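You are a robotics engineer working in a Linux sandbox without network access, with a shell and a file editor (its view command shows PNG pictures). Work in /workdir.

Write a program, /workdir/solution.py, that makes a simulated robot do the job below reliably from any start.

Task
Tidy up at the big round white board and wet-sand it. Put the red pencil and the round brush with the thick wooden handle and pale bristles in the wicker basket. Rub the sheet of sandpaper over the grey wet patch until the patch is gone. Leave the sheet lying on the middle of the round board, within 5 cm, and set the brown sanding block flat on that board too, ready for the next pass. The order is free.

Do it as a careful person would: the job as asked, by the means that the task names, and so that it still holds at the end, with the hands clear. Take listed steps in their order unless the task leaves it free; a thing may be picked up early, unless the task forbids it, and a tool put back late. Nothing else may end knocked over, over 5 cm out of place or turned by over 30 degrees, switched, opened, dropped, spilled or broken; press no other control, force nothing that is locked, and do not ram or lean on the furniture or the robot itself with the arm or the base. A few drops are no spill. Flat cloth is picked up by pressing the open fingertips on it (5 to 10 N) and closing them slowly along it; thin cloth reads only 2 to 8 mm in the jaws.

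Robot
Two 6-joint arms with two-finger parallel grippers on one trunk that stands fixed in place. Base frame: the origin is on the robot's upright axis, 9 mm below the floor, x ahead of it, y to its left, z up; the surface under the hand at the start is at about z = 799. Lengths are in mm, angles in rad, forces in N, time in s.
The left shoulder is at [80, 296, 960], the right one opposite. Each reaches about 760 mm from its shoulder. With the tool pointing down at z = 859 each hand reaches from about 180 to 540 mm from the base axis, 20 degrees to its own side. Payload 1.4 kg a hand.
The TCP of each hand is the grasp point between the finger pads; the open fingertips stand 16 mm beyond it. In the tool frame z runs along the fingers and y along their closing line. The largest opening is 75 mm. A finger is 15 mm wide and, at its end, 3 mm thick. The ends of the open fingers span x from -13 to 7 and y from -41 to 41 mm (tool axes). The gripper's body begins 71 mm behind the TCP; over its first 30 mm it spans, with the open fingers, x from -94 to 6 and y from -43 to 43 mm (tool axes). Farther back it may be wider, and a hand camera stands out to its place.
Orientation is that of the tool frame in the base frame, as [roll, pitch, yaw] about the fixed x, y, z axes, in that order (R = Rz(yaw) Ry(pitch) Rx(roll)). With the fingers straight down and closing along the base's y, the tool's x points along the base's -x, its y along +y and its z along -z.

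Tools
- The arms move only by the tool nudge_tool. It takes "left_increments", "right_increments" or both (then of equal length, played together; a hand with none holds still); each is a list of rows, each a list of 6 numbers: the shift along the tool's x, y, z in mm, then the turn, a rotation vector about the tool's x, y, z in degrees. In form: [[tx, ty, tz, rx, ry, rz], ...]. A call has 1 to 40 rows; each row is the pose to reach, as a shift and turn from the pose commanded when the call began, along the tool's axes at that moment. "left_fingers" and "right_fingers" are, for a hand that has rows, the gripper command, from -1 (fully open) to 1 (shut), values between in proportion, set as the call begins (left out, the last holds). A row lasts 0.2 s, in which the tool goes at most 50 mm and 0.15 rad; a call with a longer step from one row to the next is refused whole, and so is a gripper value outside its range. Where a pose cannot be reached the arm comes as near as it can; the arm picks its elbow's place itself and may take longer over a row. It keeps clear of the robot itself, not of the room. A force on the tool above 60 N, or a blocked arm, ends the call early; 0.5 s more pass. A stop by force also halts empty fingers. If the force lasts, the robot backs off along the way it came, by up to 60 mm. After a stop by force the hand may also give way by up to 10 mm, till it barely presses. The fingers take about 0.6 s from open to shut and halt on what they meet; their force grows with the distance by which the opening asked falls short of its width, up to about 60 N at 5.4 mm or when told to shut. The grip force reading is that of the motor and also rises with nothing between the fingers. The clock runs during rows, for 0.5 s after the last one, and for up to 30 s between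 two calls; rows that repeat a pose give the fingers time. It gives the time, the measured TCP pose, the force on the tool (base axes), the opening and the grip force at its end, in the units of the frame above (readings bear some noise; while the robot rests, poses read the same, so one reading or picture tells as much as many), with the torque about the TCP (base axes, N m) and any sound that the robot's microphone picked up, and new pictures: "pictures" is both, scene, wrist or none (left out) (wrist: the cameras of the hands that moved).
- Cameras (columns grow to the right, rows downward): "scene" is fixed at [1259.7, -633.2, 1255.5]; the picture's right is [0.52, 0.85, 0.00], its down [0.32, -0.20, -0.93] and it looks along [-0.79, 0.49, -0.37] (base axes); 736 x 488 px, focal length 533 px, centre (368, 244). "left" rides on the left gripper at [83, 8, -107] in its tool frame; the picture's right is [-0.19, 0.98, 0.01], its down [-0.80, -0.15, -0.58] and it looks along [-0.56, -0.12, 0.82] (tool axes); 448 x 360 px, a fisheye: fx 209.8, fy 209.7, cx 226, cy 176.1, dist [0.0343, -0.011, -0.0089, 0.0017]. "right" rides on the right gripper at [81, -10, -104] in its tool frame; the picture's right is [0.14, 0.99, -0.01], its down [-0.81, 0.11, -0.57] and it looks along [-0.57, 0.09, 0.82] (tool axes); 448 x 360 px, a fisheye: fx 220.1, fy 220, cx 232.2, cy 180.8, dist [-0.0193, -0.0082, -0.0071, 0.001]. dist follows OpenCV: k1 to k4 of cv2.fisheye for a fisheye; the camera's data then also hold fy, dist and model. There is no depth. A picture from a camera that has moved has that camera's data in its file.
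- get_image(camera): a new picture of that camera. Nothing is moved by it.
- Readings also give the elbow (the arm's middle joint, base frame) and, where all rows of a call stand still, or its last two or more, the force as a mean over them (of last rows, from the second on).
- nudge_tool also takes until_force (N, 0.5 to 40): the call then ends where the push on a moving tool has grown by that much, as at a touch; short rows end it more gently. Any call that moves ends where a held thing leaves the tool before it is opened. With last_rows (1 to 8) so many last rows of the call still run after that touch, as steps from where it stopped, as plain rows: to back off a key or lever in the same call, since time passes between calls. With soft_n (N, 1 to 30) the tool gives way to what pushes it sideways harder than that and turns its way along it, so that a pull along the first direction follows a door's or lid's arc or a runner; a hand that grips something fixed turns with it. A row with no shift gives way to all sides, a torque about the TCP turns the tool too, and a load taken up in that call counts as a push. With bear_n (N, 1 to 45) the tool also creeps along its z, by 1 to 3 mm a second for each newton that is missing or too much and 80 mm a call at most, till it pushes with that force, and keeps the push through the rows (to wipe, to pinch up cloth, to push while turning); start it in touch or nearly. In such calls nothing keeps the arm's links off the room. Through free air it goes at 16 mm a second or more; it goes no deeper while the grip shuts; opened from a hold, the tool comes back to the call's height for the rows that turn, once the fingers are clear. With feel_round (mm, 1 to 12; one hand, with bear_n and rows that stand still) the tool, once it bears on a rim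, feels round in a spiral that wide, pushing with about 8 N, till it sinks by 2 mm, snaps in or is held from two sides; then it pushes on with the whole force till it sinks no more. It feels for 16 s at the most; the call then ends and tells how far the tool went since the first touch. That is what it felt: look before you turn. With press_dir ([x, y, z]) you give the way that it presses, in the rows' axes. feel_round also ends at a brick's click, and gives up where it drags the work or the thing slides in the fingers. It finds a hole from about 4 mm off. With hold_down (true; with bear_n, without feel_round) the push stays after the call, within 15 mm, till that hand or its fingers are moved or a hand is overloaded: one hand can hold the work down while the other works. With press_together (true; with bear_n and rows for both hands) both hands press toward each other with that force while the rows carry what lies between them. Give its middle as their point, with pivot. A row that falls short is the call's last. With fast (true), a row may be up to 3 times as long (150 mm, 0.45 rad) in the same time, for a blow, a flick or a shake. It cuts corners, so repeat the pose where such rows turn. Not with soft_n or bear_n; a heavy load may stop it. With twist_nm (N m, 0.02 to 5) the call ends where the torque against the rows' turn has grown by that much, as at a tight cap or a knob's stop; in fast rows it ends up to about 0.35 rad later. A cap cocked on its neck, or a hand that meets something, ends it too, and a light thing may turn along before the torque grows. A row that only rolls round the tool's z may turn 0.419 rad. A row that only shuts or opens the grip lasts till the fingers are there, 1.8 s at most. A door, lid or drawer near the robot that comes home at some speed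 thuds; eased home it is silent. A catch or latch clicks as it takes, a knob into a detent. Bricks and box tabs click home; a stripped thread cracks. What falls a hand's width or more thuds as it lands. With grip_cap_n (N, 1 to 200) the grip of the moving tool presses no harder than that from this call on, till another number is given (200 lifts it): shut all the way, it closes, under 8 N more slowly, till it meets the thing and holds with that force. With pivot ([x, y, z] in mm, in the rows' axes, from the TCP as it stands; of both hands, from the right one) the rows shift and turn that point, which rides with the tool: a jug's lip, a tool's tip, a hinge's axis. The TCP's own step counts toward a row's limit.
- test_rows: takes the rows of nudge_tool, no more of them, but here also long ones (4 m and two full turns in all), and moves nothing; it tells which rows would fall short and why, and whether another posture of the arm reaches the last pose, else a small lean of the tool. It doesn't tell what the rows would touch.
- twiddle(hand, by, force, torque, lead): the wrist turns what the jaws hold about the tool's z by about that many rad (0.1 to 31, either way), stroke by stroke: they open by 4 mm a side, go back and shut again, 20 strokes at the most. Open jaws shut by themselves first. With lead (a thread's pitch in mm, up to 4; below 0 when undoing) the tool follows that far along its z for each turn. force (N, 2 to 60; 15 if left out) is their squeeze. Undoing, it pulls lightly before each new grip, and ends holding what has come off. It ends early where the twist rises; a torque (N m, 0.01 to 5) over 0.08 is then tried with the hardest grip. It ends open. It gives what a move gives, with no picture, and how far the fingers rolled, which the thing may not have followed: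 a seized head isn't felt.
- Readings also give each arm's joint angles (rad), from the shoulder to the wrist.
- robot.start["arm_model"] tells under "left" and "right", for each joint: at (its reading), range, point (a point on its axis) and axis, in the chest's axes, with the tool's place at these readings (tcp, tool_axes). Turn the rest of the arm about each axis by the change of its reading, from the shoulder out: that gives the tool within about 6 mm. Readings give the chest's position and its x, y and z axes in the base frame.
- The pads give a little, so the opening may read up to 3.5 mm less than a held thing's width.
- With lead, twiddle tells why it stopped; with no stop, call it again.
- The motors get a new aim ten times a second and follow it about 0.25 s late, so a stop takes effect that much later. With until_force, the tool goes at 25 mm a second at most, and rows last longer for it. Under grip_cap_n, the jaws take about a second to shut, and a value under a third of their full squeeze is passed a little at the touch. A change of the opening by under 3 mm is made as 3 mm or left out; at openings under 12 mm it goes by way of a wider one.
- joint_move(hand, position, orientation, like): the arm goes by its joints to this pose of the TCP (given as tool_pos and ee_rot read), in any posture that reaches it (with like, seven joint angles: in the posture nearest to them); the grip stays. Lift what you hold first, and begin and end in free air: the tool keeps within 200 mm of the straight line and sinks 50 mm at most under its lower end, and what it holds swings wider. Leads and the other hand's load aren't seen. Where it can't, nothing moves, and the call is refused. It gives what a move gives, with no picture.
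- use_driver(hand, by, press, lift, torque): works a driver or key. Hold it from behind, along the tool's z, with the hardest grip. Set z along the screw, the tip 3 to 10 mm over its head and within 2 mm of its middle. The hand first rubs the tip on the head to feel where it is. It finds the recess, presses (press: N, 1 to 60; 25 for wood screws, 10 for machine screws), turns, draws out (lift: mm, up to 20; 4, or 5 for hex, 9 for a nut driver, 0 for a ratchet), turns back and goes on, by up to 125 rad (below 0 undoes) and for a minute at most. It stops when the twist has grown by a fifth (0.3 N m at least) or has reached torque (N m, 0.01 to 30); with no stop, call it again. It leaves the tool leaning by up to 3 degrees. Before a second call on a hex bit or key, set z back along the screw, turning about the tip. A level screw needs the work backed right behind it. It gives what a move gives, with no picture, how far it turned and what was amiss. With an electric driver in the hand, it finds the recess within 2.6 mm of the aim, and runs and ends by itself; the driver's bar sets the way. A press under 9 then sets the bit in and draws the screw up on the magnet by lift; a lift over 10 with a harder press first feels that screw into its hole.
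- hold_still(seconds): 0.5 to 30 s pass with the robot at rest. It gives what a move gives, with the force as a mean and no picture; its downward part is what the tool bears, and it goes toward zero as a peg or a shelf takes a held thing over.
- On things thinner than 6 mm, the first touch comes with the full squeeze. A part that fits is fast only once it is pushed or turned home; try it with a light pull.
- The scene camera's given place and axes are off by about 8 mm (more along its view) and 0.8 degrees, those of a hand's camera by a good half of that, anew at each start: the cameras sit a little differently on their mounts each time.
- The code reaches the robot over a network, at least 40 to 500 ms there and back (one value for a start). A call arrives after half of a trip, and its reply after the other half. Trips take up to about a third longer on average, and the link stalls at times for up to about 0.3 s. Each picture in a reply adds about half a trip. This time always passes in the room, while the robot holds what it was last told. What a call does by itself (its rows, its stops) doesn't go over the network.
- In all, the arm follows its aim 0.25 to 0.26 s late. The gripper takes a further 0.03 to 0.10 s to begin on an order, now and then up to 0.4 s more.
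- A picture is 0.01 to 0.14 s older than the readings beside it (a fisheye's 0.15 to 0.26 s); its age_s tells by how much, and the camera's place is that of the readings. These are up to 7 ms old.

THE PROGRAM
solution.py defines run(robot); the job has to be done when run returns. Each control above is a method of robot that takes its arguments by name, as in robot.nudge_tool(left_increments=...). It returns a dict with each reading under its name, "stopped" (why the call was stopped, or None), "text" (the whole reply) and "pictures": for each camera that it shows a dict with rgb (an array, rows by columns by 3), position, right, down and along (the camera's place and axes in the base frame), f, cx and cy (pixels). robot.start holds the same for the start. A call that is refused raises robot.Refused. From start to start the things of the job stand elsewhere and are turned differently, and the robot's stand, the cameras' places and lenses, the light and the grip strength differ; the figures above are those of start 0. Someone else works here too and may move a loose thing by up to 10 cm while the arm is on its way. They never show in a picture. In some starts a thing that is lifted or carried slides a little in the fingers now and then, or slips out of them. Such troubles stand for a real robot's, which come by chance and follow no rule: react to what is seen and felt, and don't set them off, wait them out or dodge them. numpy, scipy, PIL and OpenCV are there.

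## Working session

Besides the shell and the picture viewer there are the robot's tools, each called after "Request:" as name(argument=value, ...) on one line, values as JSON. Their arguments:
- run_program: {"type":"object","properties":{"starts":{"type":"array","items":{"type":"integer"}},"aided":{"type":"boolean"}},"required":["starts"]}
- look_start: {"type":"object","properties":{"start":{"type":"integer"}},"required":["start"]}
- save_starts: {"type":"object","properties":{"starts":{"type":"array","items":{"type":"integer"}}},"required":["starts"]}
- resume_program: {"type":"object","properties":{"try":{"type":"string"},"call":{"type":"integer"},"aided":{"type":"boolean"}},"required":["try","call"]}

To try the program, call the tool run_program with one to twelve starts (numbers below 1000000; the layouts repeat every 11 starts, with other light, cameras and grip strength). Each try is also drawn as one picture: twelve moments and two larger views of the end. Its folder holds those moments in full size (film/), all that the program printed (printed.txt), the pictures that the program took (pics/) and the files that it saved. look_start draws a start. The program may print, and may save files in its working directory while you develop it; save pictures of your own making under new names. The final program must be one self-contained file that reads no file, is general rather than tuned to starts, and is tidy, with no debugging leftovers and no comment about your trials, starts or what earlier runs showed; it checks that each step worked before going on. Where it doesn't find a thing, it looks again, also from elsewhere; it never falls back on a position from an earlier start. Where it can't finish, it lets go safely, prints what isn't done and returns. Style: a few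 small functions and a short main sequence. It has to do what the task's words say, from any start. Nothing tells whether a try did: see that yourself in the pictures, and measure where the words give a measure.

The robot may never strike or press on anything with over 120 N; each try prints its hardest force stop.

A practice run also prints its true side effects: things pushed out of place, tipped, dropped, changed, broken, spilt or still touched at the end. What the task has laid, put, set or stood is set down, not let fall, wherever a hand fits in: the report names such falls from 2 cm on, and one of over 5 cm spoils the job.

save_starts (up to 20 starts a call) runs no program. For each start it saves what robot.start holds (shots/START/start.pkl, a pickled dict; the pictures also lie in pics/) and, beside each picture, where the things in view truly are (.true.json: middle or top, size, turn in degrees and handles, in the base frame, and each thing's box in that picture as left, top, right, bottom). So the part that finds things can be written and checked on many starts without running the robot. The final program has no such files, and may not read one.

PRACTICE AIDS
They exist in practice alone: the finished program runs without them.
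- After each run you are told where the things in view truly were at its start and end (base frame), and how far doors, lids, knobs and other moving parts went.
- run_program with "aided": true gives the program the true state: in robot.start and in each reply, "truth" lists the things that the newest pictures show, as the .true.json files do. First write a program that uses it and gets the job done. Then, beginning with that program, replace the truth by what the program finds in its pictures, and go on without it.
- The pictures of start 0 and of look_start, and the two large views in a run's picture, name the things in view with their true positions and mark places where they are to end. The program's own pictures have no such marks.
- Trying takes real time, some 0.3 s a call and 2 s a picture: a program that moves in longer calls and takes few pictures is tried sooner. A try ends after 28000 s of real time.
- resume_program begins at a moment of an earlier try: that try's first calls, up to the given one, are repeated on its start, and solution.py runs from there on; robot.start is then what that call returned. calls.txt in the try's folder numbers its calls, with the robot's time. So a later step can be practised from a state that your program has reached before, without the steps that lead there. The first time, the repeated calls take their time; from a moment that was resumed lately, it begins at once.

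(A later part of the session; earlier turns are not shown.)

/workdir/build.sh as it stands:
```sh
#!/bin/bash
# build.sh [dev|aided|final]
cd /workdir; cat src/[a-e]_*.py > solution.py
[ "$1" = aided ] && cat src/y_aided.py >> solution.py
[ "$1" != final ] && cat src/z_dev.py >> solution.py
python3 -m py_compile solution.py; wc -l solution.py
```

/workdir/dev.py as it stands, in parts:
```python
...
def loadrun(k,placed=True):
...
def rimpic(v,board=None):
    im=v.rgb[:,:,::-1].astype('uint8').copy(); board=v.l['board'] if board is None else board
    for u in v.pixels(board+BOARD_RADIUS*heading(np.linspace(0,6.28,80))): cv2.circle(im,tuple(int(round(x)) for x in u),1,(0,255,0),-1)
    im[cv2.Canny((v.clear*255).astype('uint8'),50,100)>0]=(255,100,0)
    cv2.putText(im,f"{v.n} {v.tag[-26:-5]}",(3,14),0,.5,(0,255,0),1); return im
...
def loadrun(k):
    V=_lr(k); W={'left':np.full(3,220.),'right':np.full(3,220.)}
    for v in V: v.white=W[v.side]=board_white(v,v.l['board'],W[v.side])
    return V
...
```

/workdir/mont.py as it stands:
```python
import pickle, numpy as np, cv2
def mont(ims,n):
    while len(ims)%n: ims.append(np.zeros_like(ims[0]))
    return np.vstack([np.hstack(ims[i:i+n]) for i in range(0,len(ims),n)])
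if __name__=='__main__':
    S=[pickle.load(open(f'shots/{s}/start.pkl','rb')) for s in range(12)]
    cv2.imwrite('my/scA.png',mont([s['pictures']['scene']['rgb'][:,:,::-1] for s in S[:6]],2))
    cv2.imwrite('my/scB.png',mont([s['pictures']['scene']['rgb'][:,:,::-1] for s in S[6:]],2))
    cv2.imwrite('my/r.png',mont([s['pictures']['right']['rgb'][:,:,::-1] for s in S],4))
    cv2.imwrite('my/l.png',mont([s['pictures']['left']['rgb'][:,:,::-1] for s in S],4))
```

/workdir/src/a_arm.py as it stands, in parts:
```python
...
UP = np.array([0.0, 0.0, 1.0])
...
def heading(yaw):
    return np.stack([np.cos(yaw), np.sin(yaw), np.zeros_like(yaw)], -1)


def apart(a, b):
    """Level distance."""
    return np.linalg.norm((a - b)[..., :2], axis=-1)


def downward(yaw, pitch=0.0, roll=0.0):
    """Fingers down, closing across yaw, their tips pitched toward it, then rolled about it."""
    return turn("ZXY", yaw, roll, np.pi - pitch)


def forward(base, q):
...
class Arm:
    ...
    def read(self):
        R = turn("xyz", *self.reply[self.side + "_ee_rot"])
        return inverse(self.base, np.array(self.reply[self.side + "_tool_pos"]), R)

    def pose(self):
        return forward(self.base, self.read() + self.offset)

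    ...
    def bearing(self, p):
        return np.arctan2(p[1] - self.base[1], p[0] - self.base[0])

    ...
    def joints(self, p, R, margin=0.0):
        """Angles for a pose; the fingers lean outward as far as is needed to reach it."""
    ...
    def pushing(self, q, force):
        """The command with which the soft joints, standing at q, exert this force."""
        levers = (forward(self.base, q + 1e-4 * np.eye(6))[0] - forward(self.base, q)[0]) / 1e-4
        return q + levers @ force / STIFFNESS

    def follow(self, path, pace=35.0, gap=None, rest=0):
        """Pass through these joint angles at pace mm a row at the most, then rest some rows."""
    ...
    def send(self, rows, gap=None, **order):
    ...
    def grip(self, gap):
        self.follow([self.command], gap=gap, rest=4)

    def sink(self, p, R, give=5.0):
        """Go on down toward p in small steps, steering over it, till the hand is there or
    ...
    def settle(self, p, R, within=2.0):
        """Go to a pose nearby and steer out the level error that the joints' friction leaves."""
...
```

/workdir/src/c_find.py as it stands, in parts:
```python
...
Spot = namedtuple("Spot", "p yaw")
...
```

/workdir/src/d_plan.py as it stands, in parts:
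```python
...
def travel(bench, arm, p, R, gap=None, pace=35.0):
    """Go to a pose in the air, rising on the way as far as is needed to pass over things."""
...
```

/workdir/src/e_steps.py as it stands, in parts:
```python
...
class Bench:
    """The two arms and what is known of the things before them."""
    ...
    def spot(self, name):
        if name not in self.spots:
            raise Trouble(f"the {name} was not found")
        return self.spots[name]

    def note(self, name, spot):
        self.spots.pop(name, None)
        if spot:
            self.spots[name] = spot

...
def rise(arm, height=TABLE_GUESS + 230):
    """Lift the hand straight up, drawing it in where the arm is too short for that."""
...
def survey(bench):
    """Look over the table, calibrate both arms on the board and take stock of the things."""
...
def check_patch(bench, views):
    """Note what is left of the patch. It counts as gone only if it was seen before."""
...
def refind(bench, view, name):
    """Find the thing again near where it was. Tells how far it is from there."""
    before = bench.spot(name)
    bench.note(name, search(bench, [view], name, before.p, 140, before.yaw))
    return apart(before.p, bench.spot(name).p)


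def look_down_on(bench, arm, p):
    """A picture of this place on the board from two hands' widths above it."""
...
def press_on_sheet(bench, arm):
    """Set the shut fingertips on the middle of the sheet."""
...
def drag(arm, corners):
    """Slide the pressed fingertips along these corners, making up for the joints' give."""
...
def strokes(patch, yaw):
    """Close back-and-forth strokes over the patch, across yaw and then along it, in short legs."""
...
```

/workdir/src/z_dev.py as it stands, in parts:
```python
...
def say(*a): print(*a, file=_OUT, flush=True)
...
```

```bash
cd /workdir && cat > src/y_aided.py <<'EOF'


def run(robot):
    global PRESS, DRAG
    bench = Bench(robot); survey(bench); arm = bench.right
    def state(tag):
        arm.send(arm.command[None], pictures="both")
        T = {t['name']: t for t in arm.reply['truth']}
        s = np.array(T['220-grit sandpaper']['middle']); b = np.array(T['round board']['middle'])
        p, R = arm.pose()
        say('@', tag, 'tip', p, 'lean', R[:, 2][:2] * 57, 'sheet-tip', (s - p)[:2], 'sheet z', s[2], 'board', b[:2], 'e', forward(arm.base, arm.read())[0] - forward(arm.base, arm.command)[0])
    far, near = bench.board + [60, -15, 0], bench.board + [-50, -15, 0]
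    for PRESS, gap in [(5.5, 0), (4.0, 0), (3.0, 0), (5.5, 25), (7.5, 0), (7.5, 25), (2.0, 0)]:
        DRAG = PRESS * 0.45
        press_on_sheet(bench, arm)
        if gap:
            q = arm.command; rise(arm, arm.pose()[0][2] + 20); arm.grip(gap); arm.follow([q], pace=8)
        state(f'{PRESS} {gap} down')
        for k in range(2):
            drag(arm, [far]); state('  out')
            drag(arm, [near]); state('  in ')
        rise(arm, bench.board[2] + 70)
        bench.note('sheet', Spot(near, bench.spot('sheet').yaw))
        refind(bench, look_down_on(bench, arm, bench.board), 'sheet')
EOF
python3 - <<'EOF'
import pickle,glob,json
print(open(glob.glob('/workdir/shots/*/pics/*scene*.true.json')[0]).read()[:500])
EOF
bash build.sh aided
```

```text
{"time_s": 0.0, "things": [{"name": "pencil", "centre": [463.0, -210.0, 822.0], "size": [172.0, 8.0, 8.0], "yaw": -11.0, "tilt": 0, "foot_top_z": [818.0, 825.0], "box": [348, 300, 366, 332]}, {"name": "wicker basket", "centre": [349.0, 119.0, 838.0], "size": [286.0, 279.0, 91.0], "yaw": 80.0, "tilt": 0, "foot_top_z": [793.0, 884.0], "box": [441, 250, 583, 319]}, {"name": "round wax brush", "centre": [545.0, -28.0, 811.0], "size": [178.0, 38.0, 38.0], "yaw": -89.0, "tilt": 1, "foot_top_z": [790.0
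1103 solution.py
```

```bash
cd /workdir && sed -i "s/\['middle'\]/['centre']/g" src/y_aided.py && bash build.sh aided && grep -o '"name": "220-grit[^}]*' $(ls shots/*/pics/*scene*.true.json | head -1)
```

```text
1103 solution.py
"name": "220-grit sandpaper", "centre": [426.0, -341.0, 825.0], "corners": [[358.0, -281.0, 824.0], [380.0, -420.0, 824.0], [494.0, -402.0, 824.0], [472.0, -263.0, 824.0]], "top_z": 825.0, "own_corners": [[494.0, -402.0, 824.0], [472.0, -263.0, 824.0], [358.0, -281.0, 824.0], [380.0, -420.0, 824.0]], "lies_open": 1.0, "box": [216, 268, 316, 313]
```

Request:
run_program(starts=[22,31], aided=true)

```text
start 22: the program ran to its end; ended at 315 s after 183 calls; force stops 0; side effects: the machine was left at fault (fault board); picture: runs/014_start22/film.png
truly, at the start (base frame, mm): pencil middle [544.0, -111.0, 828.0], turned 9.0 degrees; wicker basket middle [392.0, 159.0, 845.0], turned 98.0 degrees; round wax brush middle [556.0, 47.0, 818.0], turned -92.0 degrees; 220-grit sandpaper middle [426.0, -341.0, 825.0], its own corners [[494.0, -402.0, 824.0], [472.0, -263.0, 824.0], [358.0, -281.0, 824.0], [380.0, -420.0, 824.0]], 100% lying open; round board middle [535.0, -298.0, 811.0], turned 95.0 degrees; sanding block middle [352.0, -46.0, 814.0], turned -160.0 degrees; wood primer tin lid middle [449.0, 380.0, 899.0], turned 53.0 degrees; wood primer tin middle [449.0, 380.0, 848.0], turned 53.0 degrees; wax tin middle [385.0, 408.0, 931.0], turned 87.0 degrees; wax tin lid middle [385.0, 408.0, 964.0], turned 87.0 degrees; top coat tin lid middle [360.0, 442.0, 899.0], turned 75.0 degrees; top coat tin middle [360.0, 442.0, 848.0], turned 75.0 degrees; spray bottle middle [661.0, 190.0, 875.0], turned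 95.0 degrees; teal paint jar lid middle [518.0, 478.0, 855.0], turned 108.0 degrees; spray head middle [670.0, 191.0, 962.0], turned 95.0 degrees; dryer heat switch middle [466.0, -576.0, 819.0], slid to 14.0 (shut 0.0, open 14.0)
truly, at the end (base frame, mm): pencil middle [544.0, -111.0, 828.0], turned 9.0 degrees; wicker basket middle [392.0, 159.0, 845.0], turned 98.0 degrees; round wax brush middle [556.0, 47.0, 818.0], turned -92.0 degrees; 220-grit sandpaper middle [497.0, -314.0, 825.0], its own corners [[557.0, -382.0, 824.0], [552.0, -242.0, 824.0], [437.0, -246.0, 824.0], [442.0, -386.0, 824.0]], 100% lying open; round board middle [535.0, -298.0, 811.0], turned 95.0 degrees; sanding block middle [352.0, -46.0, 814.0], turned -160.0 degrees; wax tin lid middle [385.0, 408.0, 964.0], turned 87.0 degrees; wax tin middle [385.0, 408.0, 931.0], turned 87.0 degrees; top coat tin lid middle [360.0, 442.0, 899.0], turned 75.0 degrees; dark wax jar lid middle [351.0, 544.0, 874.0], turned -104.0 degrees; top coat tin middle [360.0, 442.0, 848.0], turned 75.0 degrees; wood primer tin lid middle [449.0, 380.0, 899.0], turned 53.0 degrees; dark wax jar middle [351.0, 544.0, 839.0], turned -104.0 degrees; wood primer tin middle [449.0, 380.0, 848.0], turned 53.0 degrees; teal paint jar lid middle [518.0, 478.0, 855.0], turned 108.0 degrees; dryer heat switch middle [466.0, -576.0, 819.0], slid to 14.0 (shut 0.0, open 14.0)
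truly, parts that move: dryer heat switch slides from 0 (shut) to 14 (open) mm: 14 at the start, 14 to 14 on the way, 14 at the end; spray trigger turns from 0 (shut) to 18 (open) degrees: -0 at the start, -0 to -0 on the way, -0 at the end; dryer speed switch slides from 0 (shut) to 14 (open) mm: 0 at the start, 0 to 0 on the way, 0 at the end

start 31: the program ran to its end; ended at 294 s after 181 calls; force stops 0; side effects: the machine was left at fault (fault board); picture: runs/014_start31/film.png
truly, at the start (base frame, mm): pencil middle [553.0, -103.0, 822.0], turned -176.0 degrees; wicker basket middle [414.0, 211.0, 839.0], turned 95.0 degrees; round wax brush middle [612.0, 98.0, 812.0], turned 79.0 degrees; 220-grit sandpaper middle [458.0, -290.0, 819.0], its own corners [[526.0, -350.0, 819.0], [503.0, -212.0, 819.0], [389.0, -231.0, 819.0], [413.0, -369.0, 819.0]], 100% lying open; round board middle [566.0, -245.0, 806.0], turned 96.0 degrees; sanding block middle [359.0, 1.0, 808.0], turned -160.0 degrees; wood primer tin lid middle [471.0, 431.0, 894.0], turned 54.0 degrees; wood primer tin middle [471.0, 431.0, 843.0], turned 54.0 degrees; wax tin middle [407.0, 459.0, 926.0], turned 88.0 degrees; spray bottle middle [685.0, 245.0, 870.0], turned 96.0 degrees; spray head middle [695.0, 246.0, 956.0], turned 96.0 degrees; top coat tin middle [381.0, 492.0, 843.0], turned 76.0 degrees; teal paint jar lid middle [531.0, 526.0, 850.0], turned 139.0 degrees; teal paint jar middle [531.0, 526.0, 824.0], turned 139.0 degrees; spray trigger middle [720.0, 248.0, 937.0], turned to -0.0 degrees (shut 0.0, open 18.0); dryer heat switch middle [501.0, -525.0, 813.0], slid to 14.0 (shut 0.0, open 14.0)
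truly, at the end (base frame, mm): pencil middle [553.0, -103.0, 822.0], turned -176.0 degrees; wicker basket middle [414.0, 211.0, 839.0], turned 95.0 degrees; round wax brush middle [612.0, 98.0, 812.0], turned 79.0 degrees; 220-grit sandpaper middle [504.0, -263.0, 819.0], its own corners [[572.0, -322.0, 819.0], [549.0, -184.0, 819.0], [436.0, -203.0, 819.0], [459.0, -341.0, 819.0]], 100% lying open; round board middle [566.0, -245.0, 806.0], turned 96.0 degrees; sanding block middle [359.0, 1.0, 808.0], turned -160.0 degrees; wax tin lid middle [407.0, 459.0, 958.0], turned 88.0 degrees; wax tin middle [407.0, 459.0, 926.0], turned 88.0 degrees; top coat tin lid middle [381.0, 492.0, 894.0], turned 76.0 degrees; wood primer tin lid middle [471.0, 431.0, 894.0], turned 54.0 degrees; top coat tin middle [381.0, 492.0, 843.0], turned 76.0 degrees; wood primer tin middle [471.0, 431.0, 843.0], turned 54.0 degrees; dark wax jar lid middle [432.0, 592.0, 861.0], turned -76.0 degrees; dryer heat switch middle [501.0, -525.0, 813.0], slid to 14.0 (shut 0.0, open 14.0); dark wax jar middle [432.0, 592.0, 829.0], turned -76.0 degrees; teal paint jar lid middle [531.0, 526.0, 850.0], turned 139.0 degrees
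truly, parts that move: spray trigger turns from 0 (shut) to 18 (open) degrees: -0 at the start, -0 to -0 on the way, -0 at the end; dryer heat switch slides from 0 (shut) to 14 (open) mm: 14 at the start, 14 to 14 on the way, 14 at the end; dryer speed switch slides from 0 (shut) to 14 (open) mm: 0 at the start, 0 to 0 on the way, 0 at the end
```

```bash
cd /workdir && for s in 22 31; do grep -E "^@|Trace|Error|TROUBLE" runs/014_start$s/out.txt | cut -c1-150; echo; done
```

```text
@ 5.5 0 down tip [ 423.8 -342.5  843.2] lean [ 0.7 -0.5] sheet-tip [2.2 1.5] sheet z 825.0 board [ 535. -298.] e [ 3.6 -0.7 14.9]
@   out tip [ 587.  -315.4  844.5] lean [14.1 -0.3] sheet-tip [ 7.  -1.6] sheet z 825.0 board [ 535. -298.] e [10.8 -3.9 24.6]
@   in  tip [ 482.5 -313.1  843.6] lean [0.4 0. ] sheet-tip [2.5 0.1] sheet z 825.0 board [ 535. -298.] e [ 6.5 -1.4 14.1]
@   out tip [ 580.8 -314.4  844.1] lean [13.1 -0.4] sheet-tip [ 6.2 -1.6] sheet z 825.0 board [ 535. -298.] e [ 4.6 -2.9 23.7]
@   in  tip [ 482.9 -312.   843.6] lean [0.4 0. ] sheet-tip [ 3.1 -1. ] sheet z 825.0 board [ 535. -298.] e [ 6.9 -0.3 14.5]
@ 4.0 0 down tip [ 480.8 -312.6  841.5] lean [0.5 0.2] sheet-tip [ 3.2 -0.4] sheet z 825.0 board [ 535. -298.] e [ 0.7  3.3 18.1]
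@   out tip [ 583.  -313.   842.6] lean [13.6 -0.1] sheet-tip [ 8. -3.] sheet z 825.0 board [ 535. -298.] e [ 3.2 -1.4 18. ]
@   in  tip [ 483.1 -312.   841.9] lean [0.6 0.1] sheet-tip [ 3.9 -1. ] sheet z 825.0 board [ 535. -298.] e [ 6.2 -0.3 10.2]
@   out tip [ 582.1 -312.1  842.8] lean [13.7 -0.3] sheet-tip [ 7.9 -3.9] sheet z 825.0 board [ 535. -298.] e [ 2.2 -0.5 17.8]
@   in  tip [ 482.9 -311.2  841.9] lean [0.5 0. ] sheet-tip [ 4.1 -0.8] sheet z 825.0 board [ 535. -298.] e [ 6.   0.5 10. ]
@ 3.0 0 down tip [ 481.9 -313.5  841.7] lean [0.7 0. ] sheet-tip [3.1 1.5] sheet z 825.0 board [ 535. -298.] e [ 3.1  1.6 18.3]
@   out tip [ 584.8 -313.2  842.9] lean [13.6 -0.3] sheet-tip [ 7.2 -1.8] sheet z 825.0 board [ 535. -298.] e [ 2.8 -1.7 13.9]
@   in  tip [ 482.4 -311.8  842.5] lean [ 0.7 -0.1] sheet-tip [ 3.6 -0.2] sheet z 825.0 board [ 535. -298.] e [ 5.  -0.   7.8]
@   out tip [ 584.3 -312.8  843.2] lean [13.7 -0.3] sheet-tip [ 6.7 -2.2] sheet z 825.0 board [ 535. -298.] e [ 2.2 -1.2 13.4]
@   in  tip [ 484.4 -312.2  842.3] lean [ 0.8 -0.1] sheet-tip [3.6 0.2] sheet z 825.0 board [ 535. -298.] e [ 7.  -0.5  7.3]
@ 5.5 25 down tip [ 482.2 -312.   841.8] lean [ 0.7 -0.1] sheet-tip [ 1.8 -0. ] sheet z 825.0 board [ 535. -298.] e [ 2.7  0.8 18.4]
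@   out tip [ 580.3 -311.9  842.6] lean [13.  -0.3] sheet-tip [ 5.7 -3.1] sheet z 825.0 board [ 535. -298.] e [ 4.  -0.4 23.9]
@   in  tip [ 483.1 -312.   841.7] lean [0.7 0. ] sheet-tip [ 1.9 -0. ] sheet z 825.0 board [ 535. -298.] e [ 7.  -0.3 14. ]
@   out tip [ 580.9 -312.   842.5] lean [12.7 -0.2] sheet-tip [ 5.1 -3. ] sheet z 825.0 board [ 535. -298.] e [ 4.6 -0.5 23.9]
@   in  tip [ 482.2 -311.1  841.8] lean [0.8 0. ] sheet-tip [ 1.8 -0.9] sheet z 825.0 board [ 535. -298.] e [ 6.1  0.6 14.2]
@ 7.5 0 down tip [ 480.6 -312.3  842.4] lean [0.7 0. ] sheet-tip [2.4 0.3] sheet z 825.0 board [ 535. -298.] e [ 3.1  1.7 14.1]
@   out tip [ 580.1 -312.   842.1] lean [12.8 -0.4] sheet-tip [ 6.9 -2. ] sheet z 825.0 board [ 535. -298.] e [ 8.6 -0.6 31. ]
@   in  tip [ 479.5 -311.3  842. ] lean [ 0.2 -0.1] sheet-tip [ 2.5 -0.7] sheet z 825.0 board [ 535. -298.] e [ 4.6  0.4 20.1]
@   out tip [ 582.5 -313.4  842.2] lean [13.6 -0.4] sheet-tip [ 7.5 -0.6] sheet z 825.0 board [ 535. -298.] e [11.  -2.1 31.6]
@   in  tip [ 479.1 -311.1  841.7] lean [ 0.2 -0. ] sheet-tip [ 2.9 -0.9] sheet z 825.0 board [ 535. -298.] e [ 4.2  0.6 19.8]
@ 7.5 25 down tip [ 480.3 -311.2  841.5] lean [ 0.7 -0.1] sheet-tip [-0.3 -0.8] sheet z 825.0 board [ 535. -298.] e [ 3.3  0.7 18.1]
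@   out tip [ 583.1 -312.5  841.4] lean [13.5 -0.4] sheet-tip [ 3.9 -2.5] sheet z 825.0 board [ 535. -298.] e [11.7 -1.1 31.3]
@   in  tip [ 481.1 -311.7  841. ] lean [ 0.3 -0. ] sheet-tip [-0.1 -0.3] sheet z 825.0 board [ 535. -298.] e [ 6.2 -0.  19.9]
@   out tip [ 584.6 -312.   841.5] lean [13.8 -0.3] sheet-tip [ 3.4 -2. ] sheet z 825.0 board [ 535. -298.] e [13.2 -0.6 31.9]
@   in  tip [ 479.4 -310.8  840.9] lean [ 0.1 -0. ] sheet-tip [-0.4 -1.2] sheet z 825.0 board [ 535. -298.] e [ 4.5  0.9 19.8]
@ 2.0 0 down tip [ 474.3 -312.1  841.6] lean [0.7 0. ] sheet-tip [3.7 0.1] sheet z 825.0 board [ 535. -298.] e [ 2.4  1.6 18.2]
@   out tip [ 586.3 -312.3  843.4] lean [14.  -0.2] sheet-tip [ 7.7 -2.7] sheet z 825.0 board [ 535. -298.] e [ 2.  -0.6 10.3]
@   in  tip [ 483.9 -311.2  842.8] lean [0.7 0. ] sheet-tip [ 5.1 -0.8] sheet z 825.0 board [ 535. -298.] e [6.1 0.5 4.9]
@   out tip [ 585.1 -312.6  843.5] lean [13.8 -0.2] sheet-tip [ 8.9 -3.4] sheet z 825.0 board [ 535. -298.] e [ 0.7 -0.9  9.2]
@   in  tip [ 482.6 -311.5  842.5] lean [0.8 0. ] sheet-tip [16.4 -2.5] sheet z 825.0 board [ 535. -298.] e [4.8 0.2 4.6]

@ 5.5 0 down tip [ 463.7 -290.   838. ] lean [ 0.8 -0.1] sheet-tip [-5.7  0. ] sheet z 819.0 board [ 566. -245.] e [ 2.6  0.4 14.4]
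@   out tip [ 624.7 -261.9  838.6] lean [22.5  1.4] sheet-tip [ 1.3 -2.1] sheet z 819.0 board [ 566. -245.] e [13.1 -1.8 28.6]
@   in  tip [ 524.2 -259.9  838.5] lean [0.8 0.1] sheet-tip [-5.2 -2.1] sheet z 819.0 board [ 566. -245.] e [ 6.4 -0.9 17.1]
@   out tip [ 625.  -257.   838.7] lean [22.2  1.7] sheet-tip [1. 1.] sheet z 819.0 board [ 566. -245.] e [13.5  3.1 28.2]
@   in  tip [ 525.1 -259.8  838.4] lean [1.4 0.1] sheet-tip [-4.1 -2.2] sheet z 819.0 board [ 566. -245.] e [ 7.3 -0.8 17. ]
@ 4.0 0 down tip [ 520.4 -261.5  836.9] lean [0.8 0.2] sheet-tip [-4.4 -1.5] sheet z 819.0 board [ 566. -245.] e [ 0.9  2.8 18.4]
@   out tip [ 626.5 -257.   838.2] lean [22.9  1.8] sheet-tip [-4.5 -1. ] sheet z 819.0 board [ 566. -245.] e [ 9.9  2.7 21.7]
@   in  tip [ 526.6 -260.1  837.3] lean [ 1.5 -0. ] sheet-tip [-9.6 -3.9] sheet z 819.0 board [ 566. -245.] e [ 8.3 -1.2 11.6]
@   out tip [ 627.3 -257.7  837.9] lean [22.9  1.6] sheet-tip [-10.3  -1.3] sheet z 819.0 board [ 566. -245.] e [10.7  2.  21. ]
@   in  tip [ 525.3 -260.8  837.4] lean [ 1.3 -0. ] sheet-tip [-16.3  -4.2] sheet z 819.0 board [ 566. -245.] e [ 6.9 -1.9 12. ]
@ 3.0 0 down tip [ 511.6 -263.4  837.3] lean [0.8 0.1] sheet-tip [-3.6 -1.6] sheet z 819.0 board [ 566. -245.] e [ 1.1  2.5 18.7]
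@   out tip [ 626.3 -257.4  838.3] lean [22.6  1.8] sheet-tip [ 2.7 -0.6] sheet z 819.0 board [ 566. -245.] e [ 6.5  2.1 16.5]
@   in  tip [ 524.3 -260.   837.6] lean [1.1 0.3] sheet-tip [-2.3 -4. ] sheet z 819.0 board [ 566. -245.] e [ 5.7 -1.1  8.7]
@   out tip [ 624.9 -256.6  838.5] lean [22.3  1.9] sheet-tip [ 2.1 -1.4] sheet z 819.0 board [ 566. -245.] e [ 5.1  2.9 16.3]
@   in  tip [ 522.9 -259.8  837.7] lean [0.7 0.1] sheet-tip [-2.9 -4.2] sheet z 819.0 board [ 566. -245.] e [ 4.3 -0.9  8.6]
@ 5.5 25 down tip [ 526.1 -264.4  837.4] lean [1.  0.2] sheet-tip [-6.1  0.4] sheet z 819.0 board [ 566. -245.] e [ 1.9  2.  13.9]
@   out tip [ 627.  -257.5  838. ] lean [22.9  1.8] sheet-tip [0.  1.5] sheet z 819.0 board [ 566. -245.] e [15.3  2.6 28.4]
@   in  tip [ 524.3 -260.   837.1] lean [0.8 0.3] sheet-tip [-6.3 -2. ] sheet z 819.0 board [ 566. -245.] e [ 6.5 -1.  16.3]
@   out tip [ 629.2 -256.9  837.6] lean [23.   1.9] sheet-tip [0.8 0.9] sheet z 819.0 board [ 566. -245.] e [17.6  3.2 28.3]
@   in  tip [ 527.4 -259.3  837.2] lean [1.7 0.3] sheet-tip [-5.4 -1.7] sheet z 819.0 board [ 566. -245.] e [ 9.5 -0.3 16.8]
@ 7.5 0 down tip [ 525.5 -261.   837.3] lean [0.7 0.1] sheet-tip [-4.5 -0. ] sheet z 819.0 board [ 566. -245.] e [ 0.4  3.9 13.8]
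@   out tip [ 628.2 -257.1  837.5] lean [23.   1.8] sheet-tip [2.8 0.1] sheet z 819.0 board [ 566. -245.] e [23.4  3.5 37.7]
@   in  tip [ 523.8 -259.9  837. ] lean [0.8 0.1] sheet-tip [-3.8 -3.1] sheet z 819.0 board [ 566. -245.] e [ 6.6 -0.9 23. ]
@   out tip [ 627.4 -256.2  837.5] lean [22.8  1.7] sheet-tip [2.6 0.2] sheet z 819.0 board [ 566. -245.] e [22.6  4.4 38. ]
@   in  tip [ 522.7 -260.2  837.1] lean [0.6 0.2] sheet-tip [-4.7 -3.8] sheet z 819.0 board [ 566. -245.] e [ 5.5 -1.2 23.2]
@ 7.5 25 down tip [ 524.  -264.7  837.1] lean [0.9 0.1] sheet-tip [-6.   0.7] sheet z 819.0 board [ 566. -245.] e [ 2.   1.4 13.6]
@   out tip [ 628.  -257.2  837. ] lean [22.7  2. ] sheet-tip [1.  2.2] sheet z 819.0 board [ 566. -245.] e [23.3  3.4 37.5]
@   in  tip [ 524.6 -259.4  836.7] lean [1.  0.3] sheet-tip [-5.6 -1.6] sheet z 819.0 board [ 566. -245.] e [ 7.5 -0.5 23.2]
@   out tip [ 627.6 -256.8  837. ] lean [22.8  1.9] sheet-tip [1.4 1.8] sheet z 819.0 board [ 566. -245.] e [22.8  3.8 37.9]
@   in  tip [ 524.1 -259.5  836.7] lean [1.1 0.5] sheet-tip [-5.1 -1.5] sheet z 819.0 board [ 566. -245.] e [ 6.9 -0.6 23.2]
@ 2.0 0 down tip [ 523.2 -261.3  837. ] lean [0.8 0.2] sheet-tip [-5.2  0.3] sheet z 819.0 board [ 566. -245.] e [ 1.9  2.9 18.4]
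@   out tip [ 628.8 -257.6  838.6] lean [23.2  1.7] sheet-tip [-18.8   1.6] sheet z 819.0 board [ 566. -245.] e [ 5.7  1.7 12. ]
@   in  tip [ 523.7 -260.4  837.7] lean [0.6 0.1] sheet-tip [-12.7  -1.6] sheet z 819.0 board [ 566. -245.] e [ 4.9 -1.4  5.3]
@   out tip [ 625.9 -257.   838.4] lean [22.5  1.9] sheet-tip [-13.9   2. ] sheet z 819.0 board [ 566. -245.] e [ 2.9  2.3 11.1]
@   in  tip [ 524.6 -260.4  837.6] lean [0.9 0.1] sheet-tip [-19.6  -1.6] sheet z 819.0 board [ 566. -245.] e [ 5.7 -1.4  5.4]
```

```bash
cd /workdir && cat > t7.py <<'EOF'
exec(open('dev.py').read())
ims=[]
for a in sys.argv[1:]:
    k,ns=a.split(':'); V=loadrun(k)
    for i in map(int,ns.split(',')): ims.append(rimpic(V[i]))
cv2.imwrite('my/a.png',mont(ims,3))
EOF
python3 t7.py 13_22:26,27,28,29,30,31,47,48,52; grep -n "" runs/013_start22/calls.txt | sed -n 1,3p | cut -c1-200
```

```text
1:1 1.9 s nudge_tool
2:2 3.9 s nudge_tool
3:3 5.8 s nudge_tool
```

View /workdir/my/a.png

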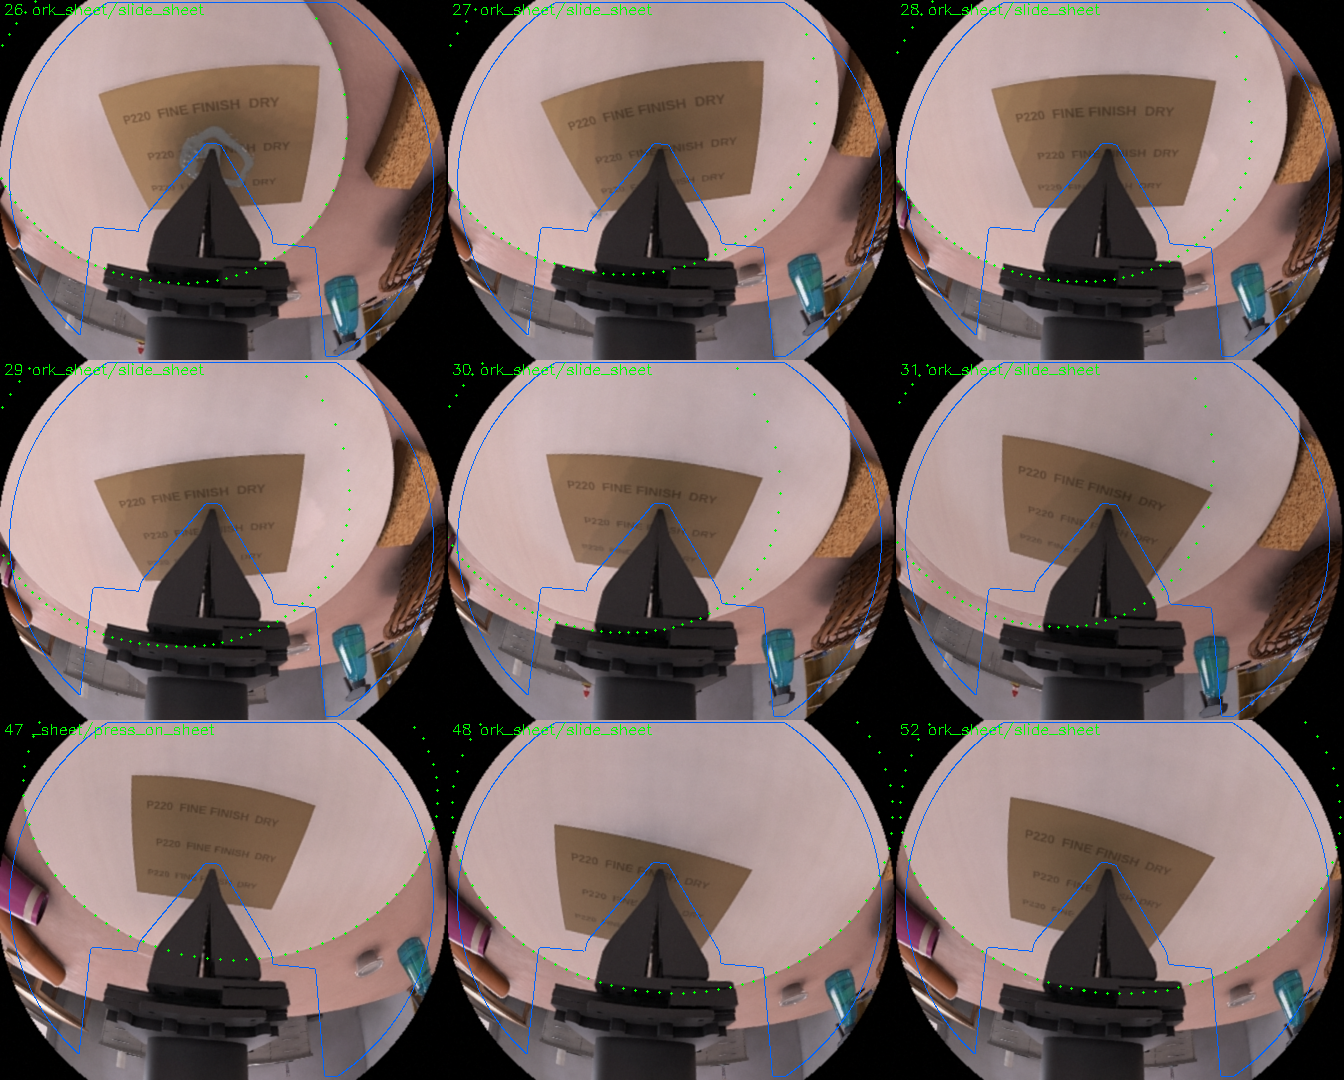

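```bash
cd /workdir && cat > src/y_aided.py <<'EOF'


def run(robot):
    global PRESS, DRAG
    bench = Bench(robot); survey(bench); arm = bench.right
    def state(tag):
        arm.send(arm.command[None], pictures="scene")
        T = {t['name']: t for t in arm.reply['truth']}
        s = np.array(T['220-grit sandpaper']['centre']); b = np.array(T['round board']['centre'])
        p, R = arm.pose()
        say('@', tag, 'tip', p, 'sheet-tip', (s - p)[:2], 'z', [c[2] for c in T['220-grit sandpaper']['own_corners']], 'board', b, T['round board']['yaw'], T['round board'].get('tilt'), 'e', forward(arm.base, arm.read())[0] - forward(arm.base, arm.command)[0])
    press_on_sheet(bench, arm); state('down')
    patch = bench.spot('patch')
    drag(arm, [patch.p]); state('patch')
    for leg in strokes(patch, arm.bearing(patch.p)):
        for k in range(0, len(leg), 2):
            drag(arm, leg[k:k + 2]); state('stroke')
    drag(arm, [bench.board]); state('middle')
    drag(arm, [bench.board + [60, -15, 0]]); state('out')
    drag(arm, [bench.board]); state('in')
    rise(arm, bench.board[2] + 70)
    check_patch(bench, [look_down_on(bench, arm, patch.p)])
EOF
bash build.sh aided
```

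```text
1101 solution.py
```

Request:
run_program(starts=[22], aided=true)

```text
start 22: the program ran to its end; ended at 161 s after 80 calls; force stops 0; side effects: none; picture: runs/015_start22/film.png
truly, at the start (base frame, mm): pencil middle [544.0, -111.0, 828.0], turned 9.0 degrees; wicker basket middle [392.0, 159.0, 845.0], turned 98.0 degrees; round wax brush middle [556.0, 47.0, 818.0], turned -92.0 degrees; 220-grit sandpaper middle [426.0, -341.0, 825.0], its own corners [[494.0, -402.0, 824.0], [472.0, -263.0, 824.0], [358.0, -281.0, 824.0], [380.0, -420.0, 824.0]], 100% lying open; round board middle [535.0, -298.0, 811.0], turned 95.0 degrees; sanding block middle [352.0, -46.0, 814.0], turned -160.0 degrees; wood primer tin lid middle [449.0, 380.0, 899.0], turned 53.0 degrees; wood primer tin middle [449.0, 380.0, 848.0], turned 53.0 degrees; wax tin middle [385.0, 408.0, 931.0], turned 87.0 degrees; wax tin lid middle [385.0, 408.0, 964.0], turned 87.0 degrees; top coat tin lid middle [360.0, 442.0, 899.0], turned 75.0 degrees; top coat tin middle [360.0, 442.0, 848.0], turned 75.0 degrees; spray bottle middle [661.0, 190.0, 875.0], turned 95.0 degrees; teal paint jar lid middle [518.0, 478.0, 855.0], turned 108.0 degrees; spray head middle [670.0, 191.0, 962.0], turned 95.0 degrees; dryer heat switch middle [466.0, -576.0, 819.0], slid to 14.0 (shut 0.0, open 14.0)
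truly, at the end (base frame, mm): pencil middle [400.0, -117.0, 828.0], turned 13.0 degrees; wicker basket middle [392.0, 159.0, 845.0], turned 98.0 degrees; round wax brush middle [556.0, 47.0, 818.0], turned -92.0 degrees; 220-grit sandpaper middle [575.0, -281.0, 824.0], its own corners [[665.0, -291.0, 824.0], [567.0, -191.0, 824.0], [485.0, -271.0, 824.0], [583.0, -371.0, 824.0]], 100% lying open; round board middle [442.0, -332.0, 811.0], turned 115.0 degrees; sanding block middle [352.0, -46.0, 814.0], turned -160.0 degrees; wax tin lid middle [385.0, 408.0, 964.0], turned 87.0 degrees; wax tin middle [385.0, 408.0, 931.0], turned 87.0 degrees; top coat tin lid middle [360.0, 442.0, 899.0], turned 75.0 degrees; dark wax jar lid middle [351.0, 544.0, 874.0], turned -104.0 degrees; top coat tin middle [360.0, 442.0, 848.0], turned 75.0 degrees; wood primer tin lid middle [449.0, 380.0, 899.0], turned 53.0 degrees; dark wax jar middle [351.0, 544.0, 839.0], turned -104.0 degrees; wood primer tin middle [449.0, 380.0, 848.0], turned 53.0 degrees; teal paint jar lid middle [518.0, 478.0, 855.0], turned 108.0 degrees; teal paint jar middle [518.0, 478.0, 829.0], turned 108.0 degrees
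truly, parts that move: dryer heat switch slides from 0 (shut) to 14 (open) mm: 14 at the start, 14 to 14 on the way, 14 at the end; spray trigger turns from 0 (shut) to 18 (open) degrees: -0 at the start, -0 to -0 on the way, -0 at the end; dryer speed switch slides from 0 (shut) to 14 (open) mm: 0 at the start, 0 to 0 on the way, 0 at the end
```

```bash
cd /workdir && for s in 22; do grep -E "^@|Trace|Error|TROUBLE|find_patch" runs/015_start$s/out.txt | cut -c1-170; echo; done
```

```text
# find_patch Disc(p=array([ 445.8, -192.5,  820.7]), radius=30.664226531982422)
@ down tip [ 424.2 -341.7  842.4] sheet-tip [1.8 0.7] z [824.0, 824.0, 824.0, 824.0] board [ 535. -298.  811.] 95.0 0 e [ 3.9 -1.9 14.8]
@ patch tip [ 444.  -200.4  842.9] sheet-tip [ 3.  -2.6] z [824.0, 824.0, 824.0, 824.0] board [ 535. -298.  811.] 95.0 0 e [ 0.9 -7.2 14.2]
@ stroke tip [ 472.5 -179.2  843.2] sheet-tip [ 3.5 -3.8] z [824.0, 824.0, 824.0, 824.0] board [ 535. -298.  811.] 95.0 0 e [  0.5 -11.7  16.2]
@ stroke tip [ 477.7 -205.2  842.9] sheet-tip [2.3 2.2] z [824.0, 824.0, 824.0, 824.0] board [ 535. -298.  811.] 95.0 0 e [ 1.4  7.8 15.3]
@ stroke tip [ 460.7 -160.5  843.2] sheet-tip [ 4.3 -3.5] z [824.0, 824.0, 824.0, 824.0] board [ 535. -297.  811.] 95.0 0 e [ 8.6 -4.7 15.4]
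@ stroke tip [ 468.8 -214.5  843. ] sheet-tip [2.2 2.5] z [824.0, 824.0, 824.0, 824.0] board [ 534. -297.  811.] 95.0 0 e [ 5.5 11.6 14.5]
@ stroke tip [ 444.9 -162.7  843.2] sheet-tip [ 4.1 -4.3] z [824.0, 824.0, 824.0, 824.0] board [ 533. -297.  811.] 95.0 0 e [ 9.4 -7.1 14.3]
@ stroke tip [ 452.1 -216.7  842.9] sheet-tip [1.9 1.7] z [824.0, 824.0, 824.0, 824.0] board [ 533. -302.  811.] 96.0 0 e [ 3.8 14.7 13.5]
@ stroke tip [ 430.3 -166.1  843.5] sheet-tip [ 4.7 -3.9] z [824.0, 824.0, 824.0, 824.0] board [ 533. -302.  811.] 96.0 0 e [ 9.6 -4.1 13.9]
@ stroke tip [ 434.4 -223.1  842.9] sheet-tip [3.6 1.1] z [824.0, 824.0, 824.0, 824.0] board [ 533. -306.  811.] 97.0 0 e [ 3.1  6.8 12.1]
@ stroke tip [ 416.4 -184.   843.1] sheet-tip [ 5.6 -5. ] z [824.0, 824.0, 824.0, 824.0] board [ 532. -306.  811.] 97.0 0 e [ 8.  -7.1 12.4]
@ stroke tip [ 418.4 -202.1  843.1] sheet-tip [4.6 1.1] z [824.0, 824.0, 824.0, 824.0] board [ 532. -307.  811.] 97.0 0 e [ 8.3 10.8 12. ]
@ stroke tip [ 463.  -218.8  843.3] sheet-tip [ 3.  -0.2] z [824.0, 824.0, 824.0, 824.0] board [ 532. -307.  811.] 97.0 0 e [-6.   3.1 15. ]
@ stroke tip [ 426.  -225.9  843.1] sheet-tip [ 5.  -1.1] z [824.0, 824.0, 824.0, 824.0] board [ 506. -310.  811.] 101.0 0 e [ 2.5  0.4 12.1]
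@ stroke tip [ 474.  -208.3  843.3] sheet-tip [ 5.  -3.7] z [824.0, 824.0, 824.0, 824.0] board [ 506. -310.  811.] 101.0 0 e [-6.9 -6.3 15.9]
@ stroke tip [ 417.7 -214.5  843.1] sheet-tip [36.3  1.5] z [824.0, 824.0, 824.0, 824.0] board [ 496. -311.  811.] 103.0 0 e [ 7.3 -1.1 11.6]
@ stroke tip [ 474.6 -190.9  843.4] sheet-tip [35.4 -0.1] z [824.0, 824.0, 824.0, 824.0] board [ 496. -311.  811.] 103.0 0 e [-6.5 -5.5 16.3]
@ stroke tip [ 409.9 -201.7  842.9] sheet-tip [40.1  2.7] z [824.0, 824.0, 824.0, 824.0] board [ 458. -319.  811.] 109.0 0 e [ 4.8 -3.4 11.2]
@ stroke tip [ 470.5 -177.6  843.3] sheet-tip [39.5  2.6] z [824.0, 824.0, 824.0, 824.0] board [ 458. -319.  811.] 109.0 0 e [-4.1 -6.9 16.2]
@ stroke tip [ 409.2 -183.8  843.3] sheet-tip [39.8  5.8] z [824.0, 824.0, 824.0, 824.0] board [ 420. -326.  811.] 116.0 0 e [ 2.6 -2.4 12. ]
@ stroke tip [ 457.  -163.   843.4] sheet-tip [40.  6.] z [824.0, 820.0, 824.0, 824.0] board [ 420. -326.  811.] 116.0 0 e [-2.6 -4.6 15.4]
@ stroke tip [ 426.5 -163.9  843.4] sheet-tip [39.5  7.9] z [824.0, 821.0, 824.0, 824.0] board [ 404. -328.  811.] 119.0 0 e [ 2.9 -3.7 13.2]
@ middle tip [ 523.6 -289.9  842.9] sheet-tip [25.4 32.9] z [824.0, 824.0, 824.0, 824.0] board [ 404. -328.  811.] 119.0 0 e [-2.4  7.  17.5]
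@ out tip [ 576.1 -309.4  843.4] sheet-tip [25.9 33.4] z [823.0, 824.0, 824.0, 824.0] board [ 443. -332.  811.] 115.0 0 e [-0.1  2.1 23.6]
@ in tip [ 536.6 -298.1  843.5] sheet-tip [38.4 17.1] z [824.0, 824.0, 824.0, 824.0] board [ 442. -332.  811.] 115.0 0 e [10.7 -1.3 18.4]
# find_patch None
```

```bash
cd /workdir && cat > src/y_aided.py <<'EOF'


def xdrag(arm, corners, press, lean, pace):
    def pressing(p, pull):
        return arm.pushing(arm.joints(p, downward(arm.bearing(p), np.radians(lean)), 0.12), pull - press * UP)
    at, path = arm.pose()[0], []
    for corner in corners:
        to = np.r_[corner[:2], at[2]]
        pull = press * 0.45 * (to - at) / max(apart(to, at), 1)
        path += [pressing(p, pull) for p in np.linspace(at, to, int(apart(to, at) / 15) + 2)]
        at = to
    arm.follow(path + [pressing(at, 0)], pace=pace)

VARIANTS = [(5.5, 40, 0, 18), (3.5, 0, 0, 18), (5.5, 0, 0, 18), (3.5, 40, 0, 18), (5.5, 0, 0, 6), (5.5, 0, 15, 18), (5.5, 70, 0, 18), (5.5, 0, -10, 18), (5.5, 0, 0, 18)]
def run(robot):
    bench = Bench(robot); survey(bench); arm = bench.right
    def state():
        arm.send(arm.command[None], pictures="scene")
        s = np.array(_TR['220-grit sandpaper']['centre']); b = np.array(_TR['round board']['centre'])
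        return (s - arm.pose()[0])[:2], b[:2], s[:2]
    _, b0, _ = state(); off = bench.board[:2] - b0; rel = bench.spot('patch').p - bench.board
    for press, gap, lean, pace in VARIANTS:
        _, b, s = state(); bench.board[:2] = b + off
        p = np.r_[s + off, bench.board[2]]
        R = forward(arm.base, arm.joints(p, downward(arm.bearing(p), np.radians(lean)), 0.15) + arm.offset)[1]
        travel(bench, arm, p + UP * 50, R, gap=gap); arm.settle(p + UP * 32, R, 5); arm.sink(p - UP * 10, R)
        c = bench.board + rel; u = heading(arm.bearing(c)); w = np.cross(UP, u)
        out = []; c0, b0, _ = state()
        for to in [c + 30 * u - 20 * w, c - 30 * u - 20 * w, c + 30 * u, c - 30 * u, c + 30 * u + 20 * w, c - 30 * u + 20 * w, c - 20 * u - 30 * w, c + 30 * w, c - 30 * w]:
            xdrag(arm, [to], press, lean, pace); c1, b1, _ = state()
            out.append('%2.0f/%-2.0f' % (np.linalg.norm(c1 - c0), np.linalg.norm(b1 - b0))); c0, b0 = c1, b1
        say('@ P%.1f gap%2d lean%3d pace%2d' % (press, gap, lean, pace), ' '.join(out), b1)
        rise(arm, bench.board[2] + 70)
EOF
bash build.sh aided
```

```text
1112 solution.py
```

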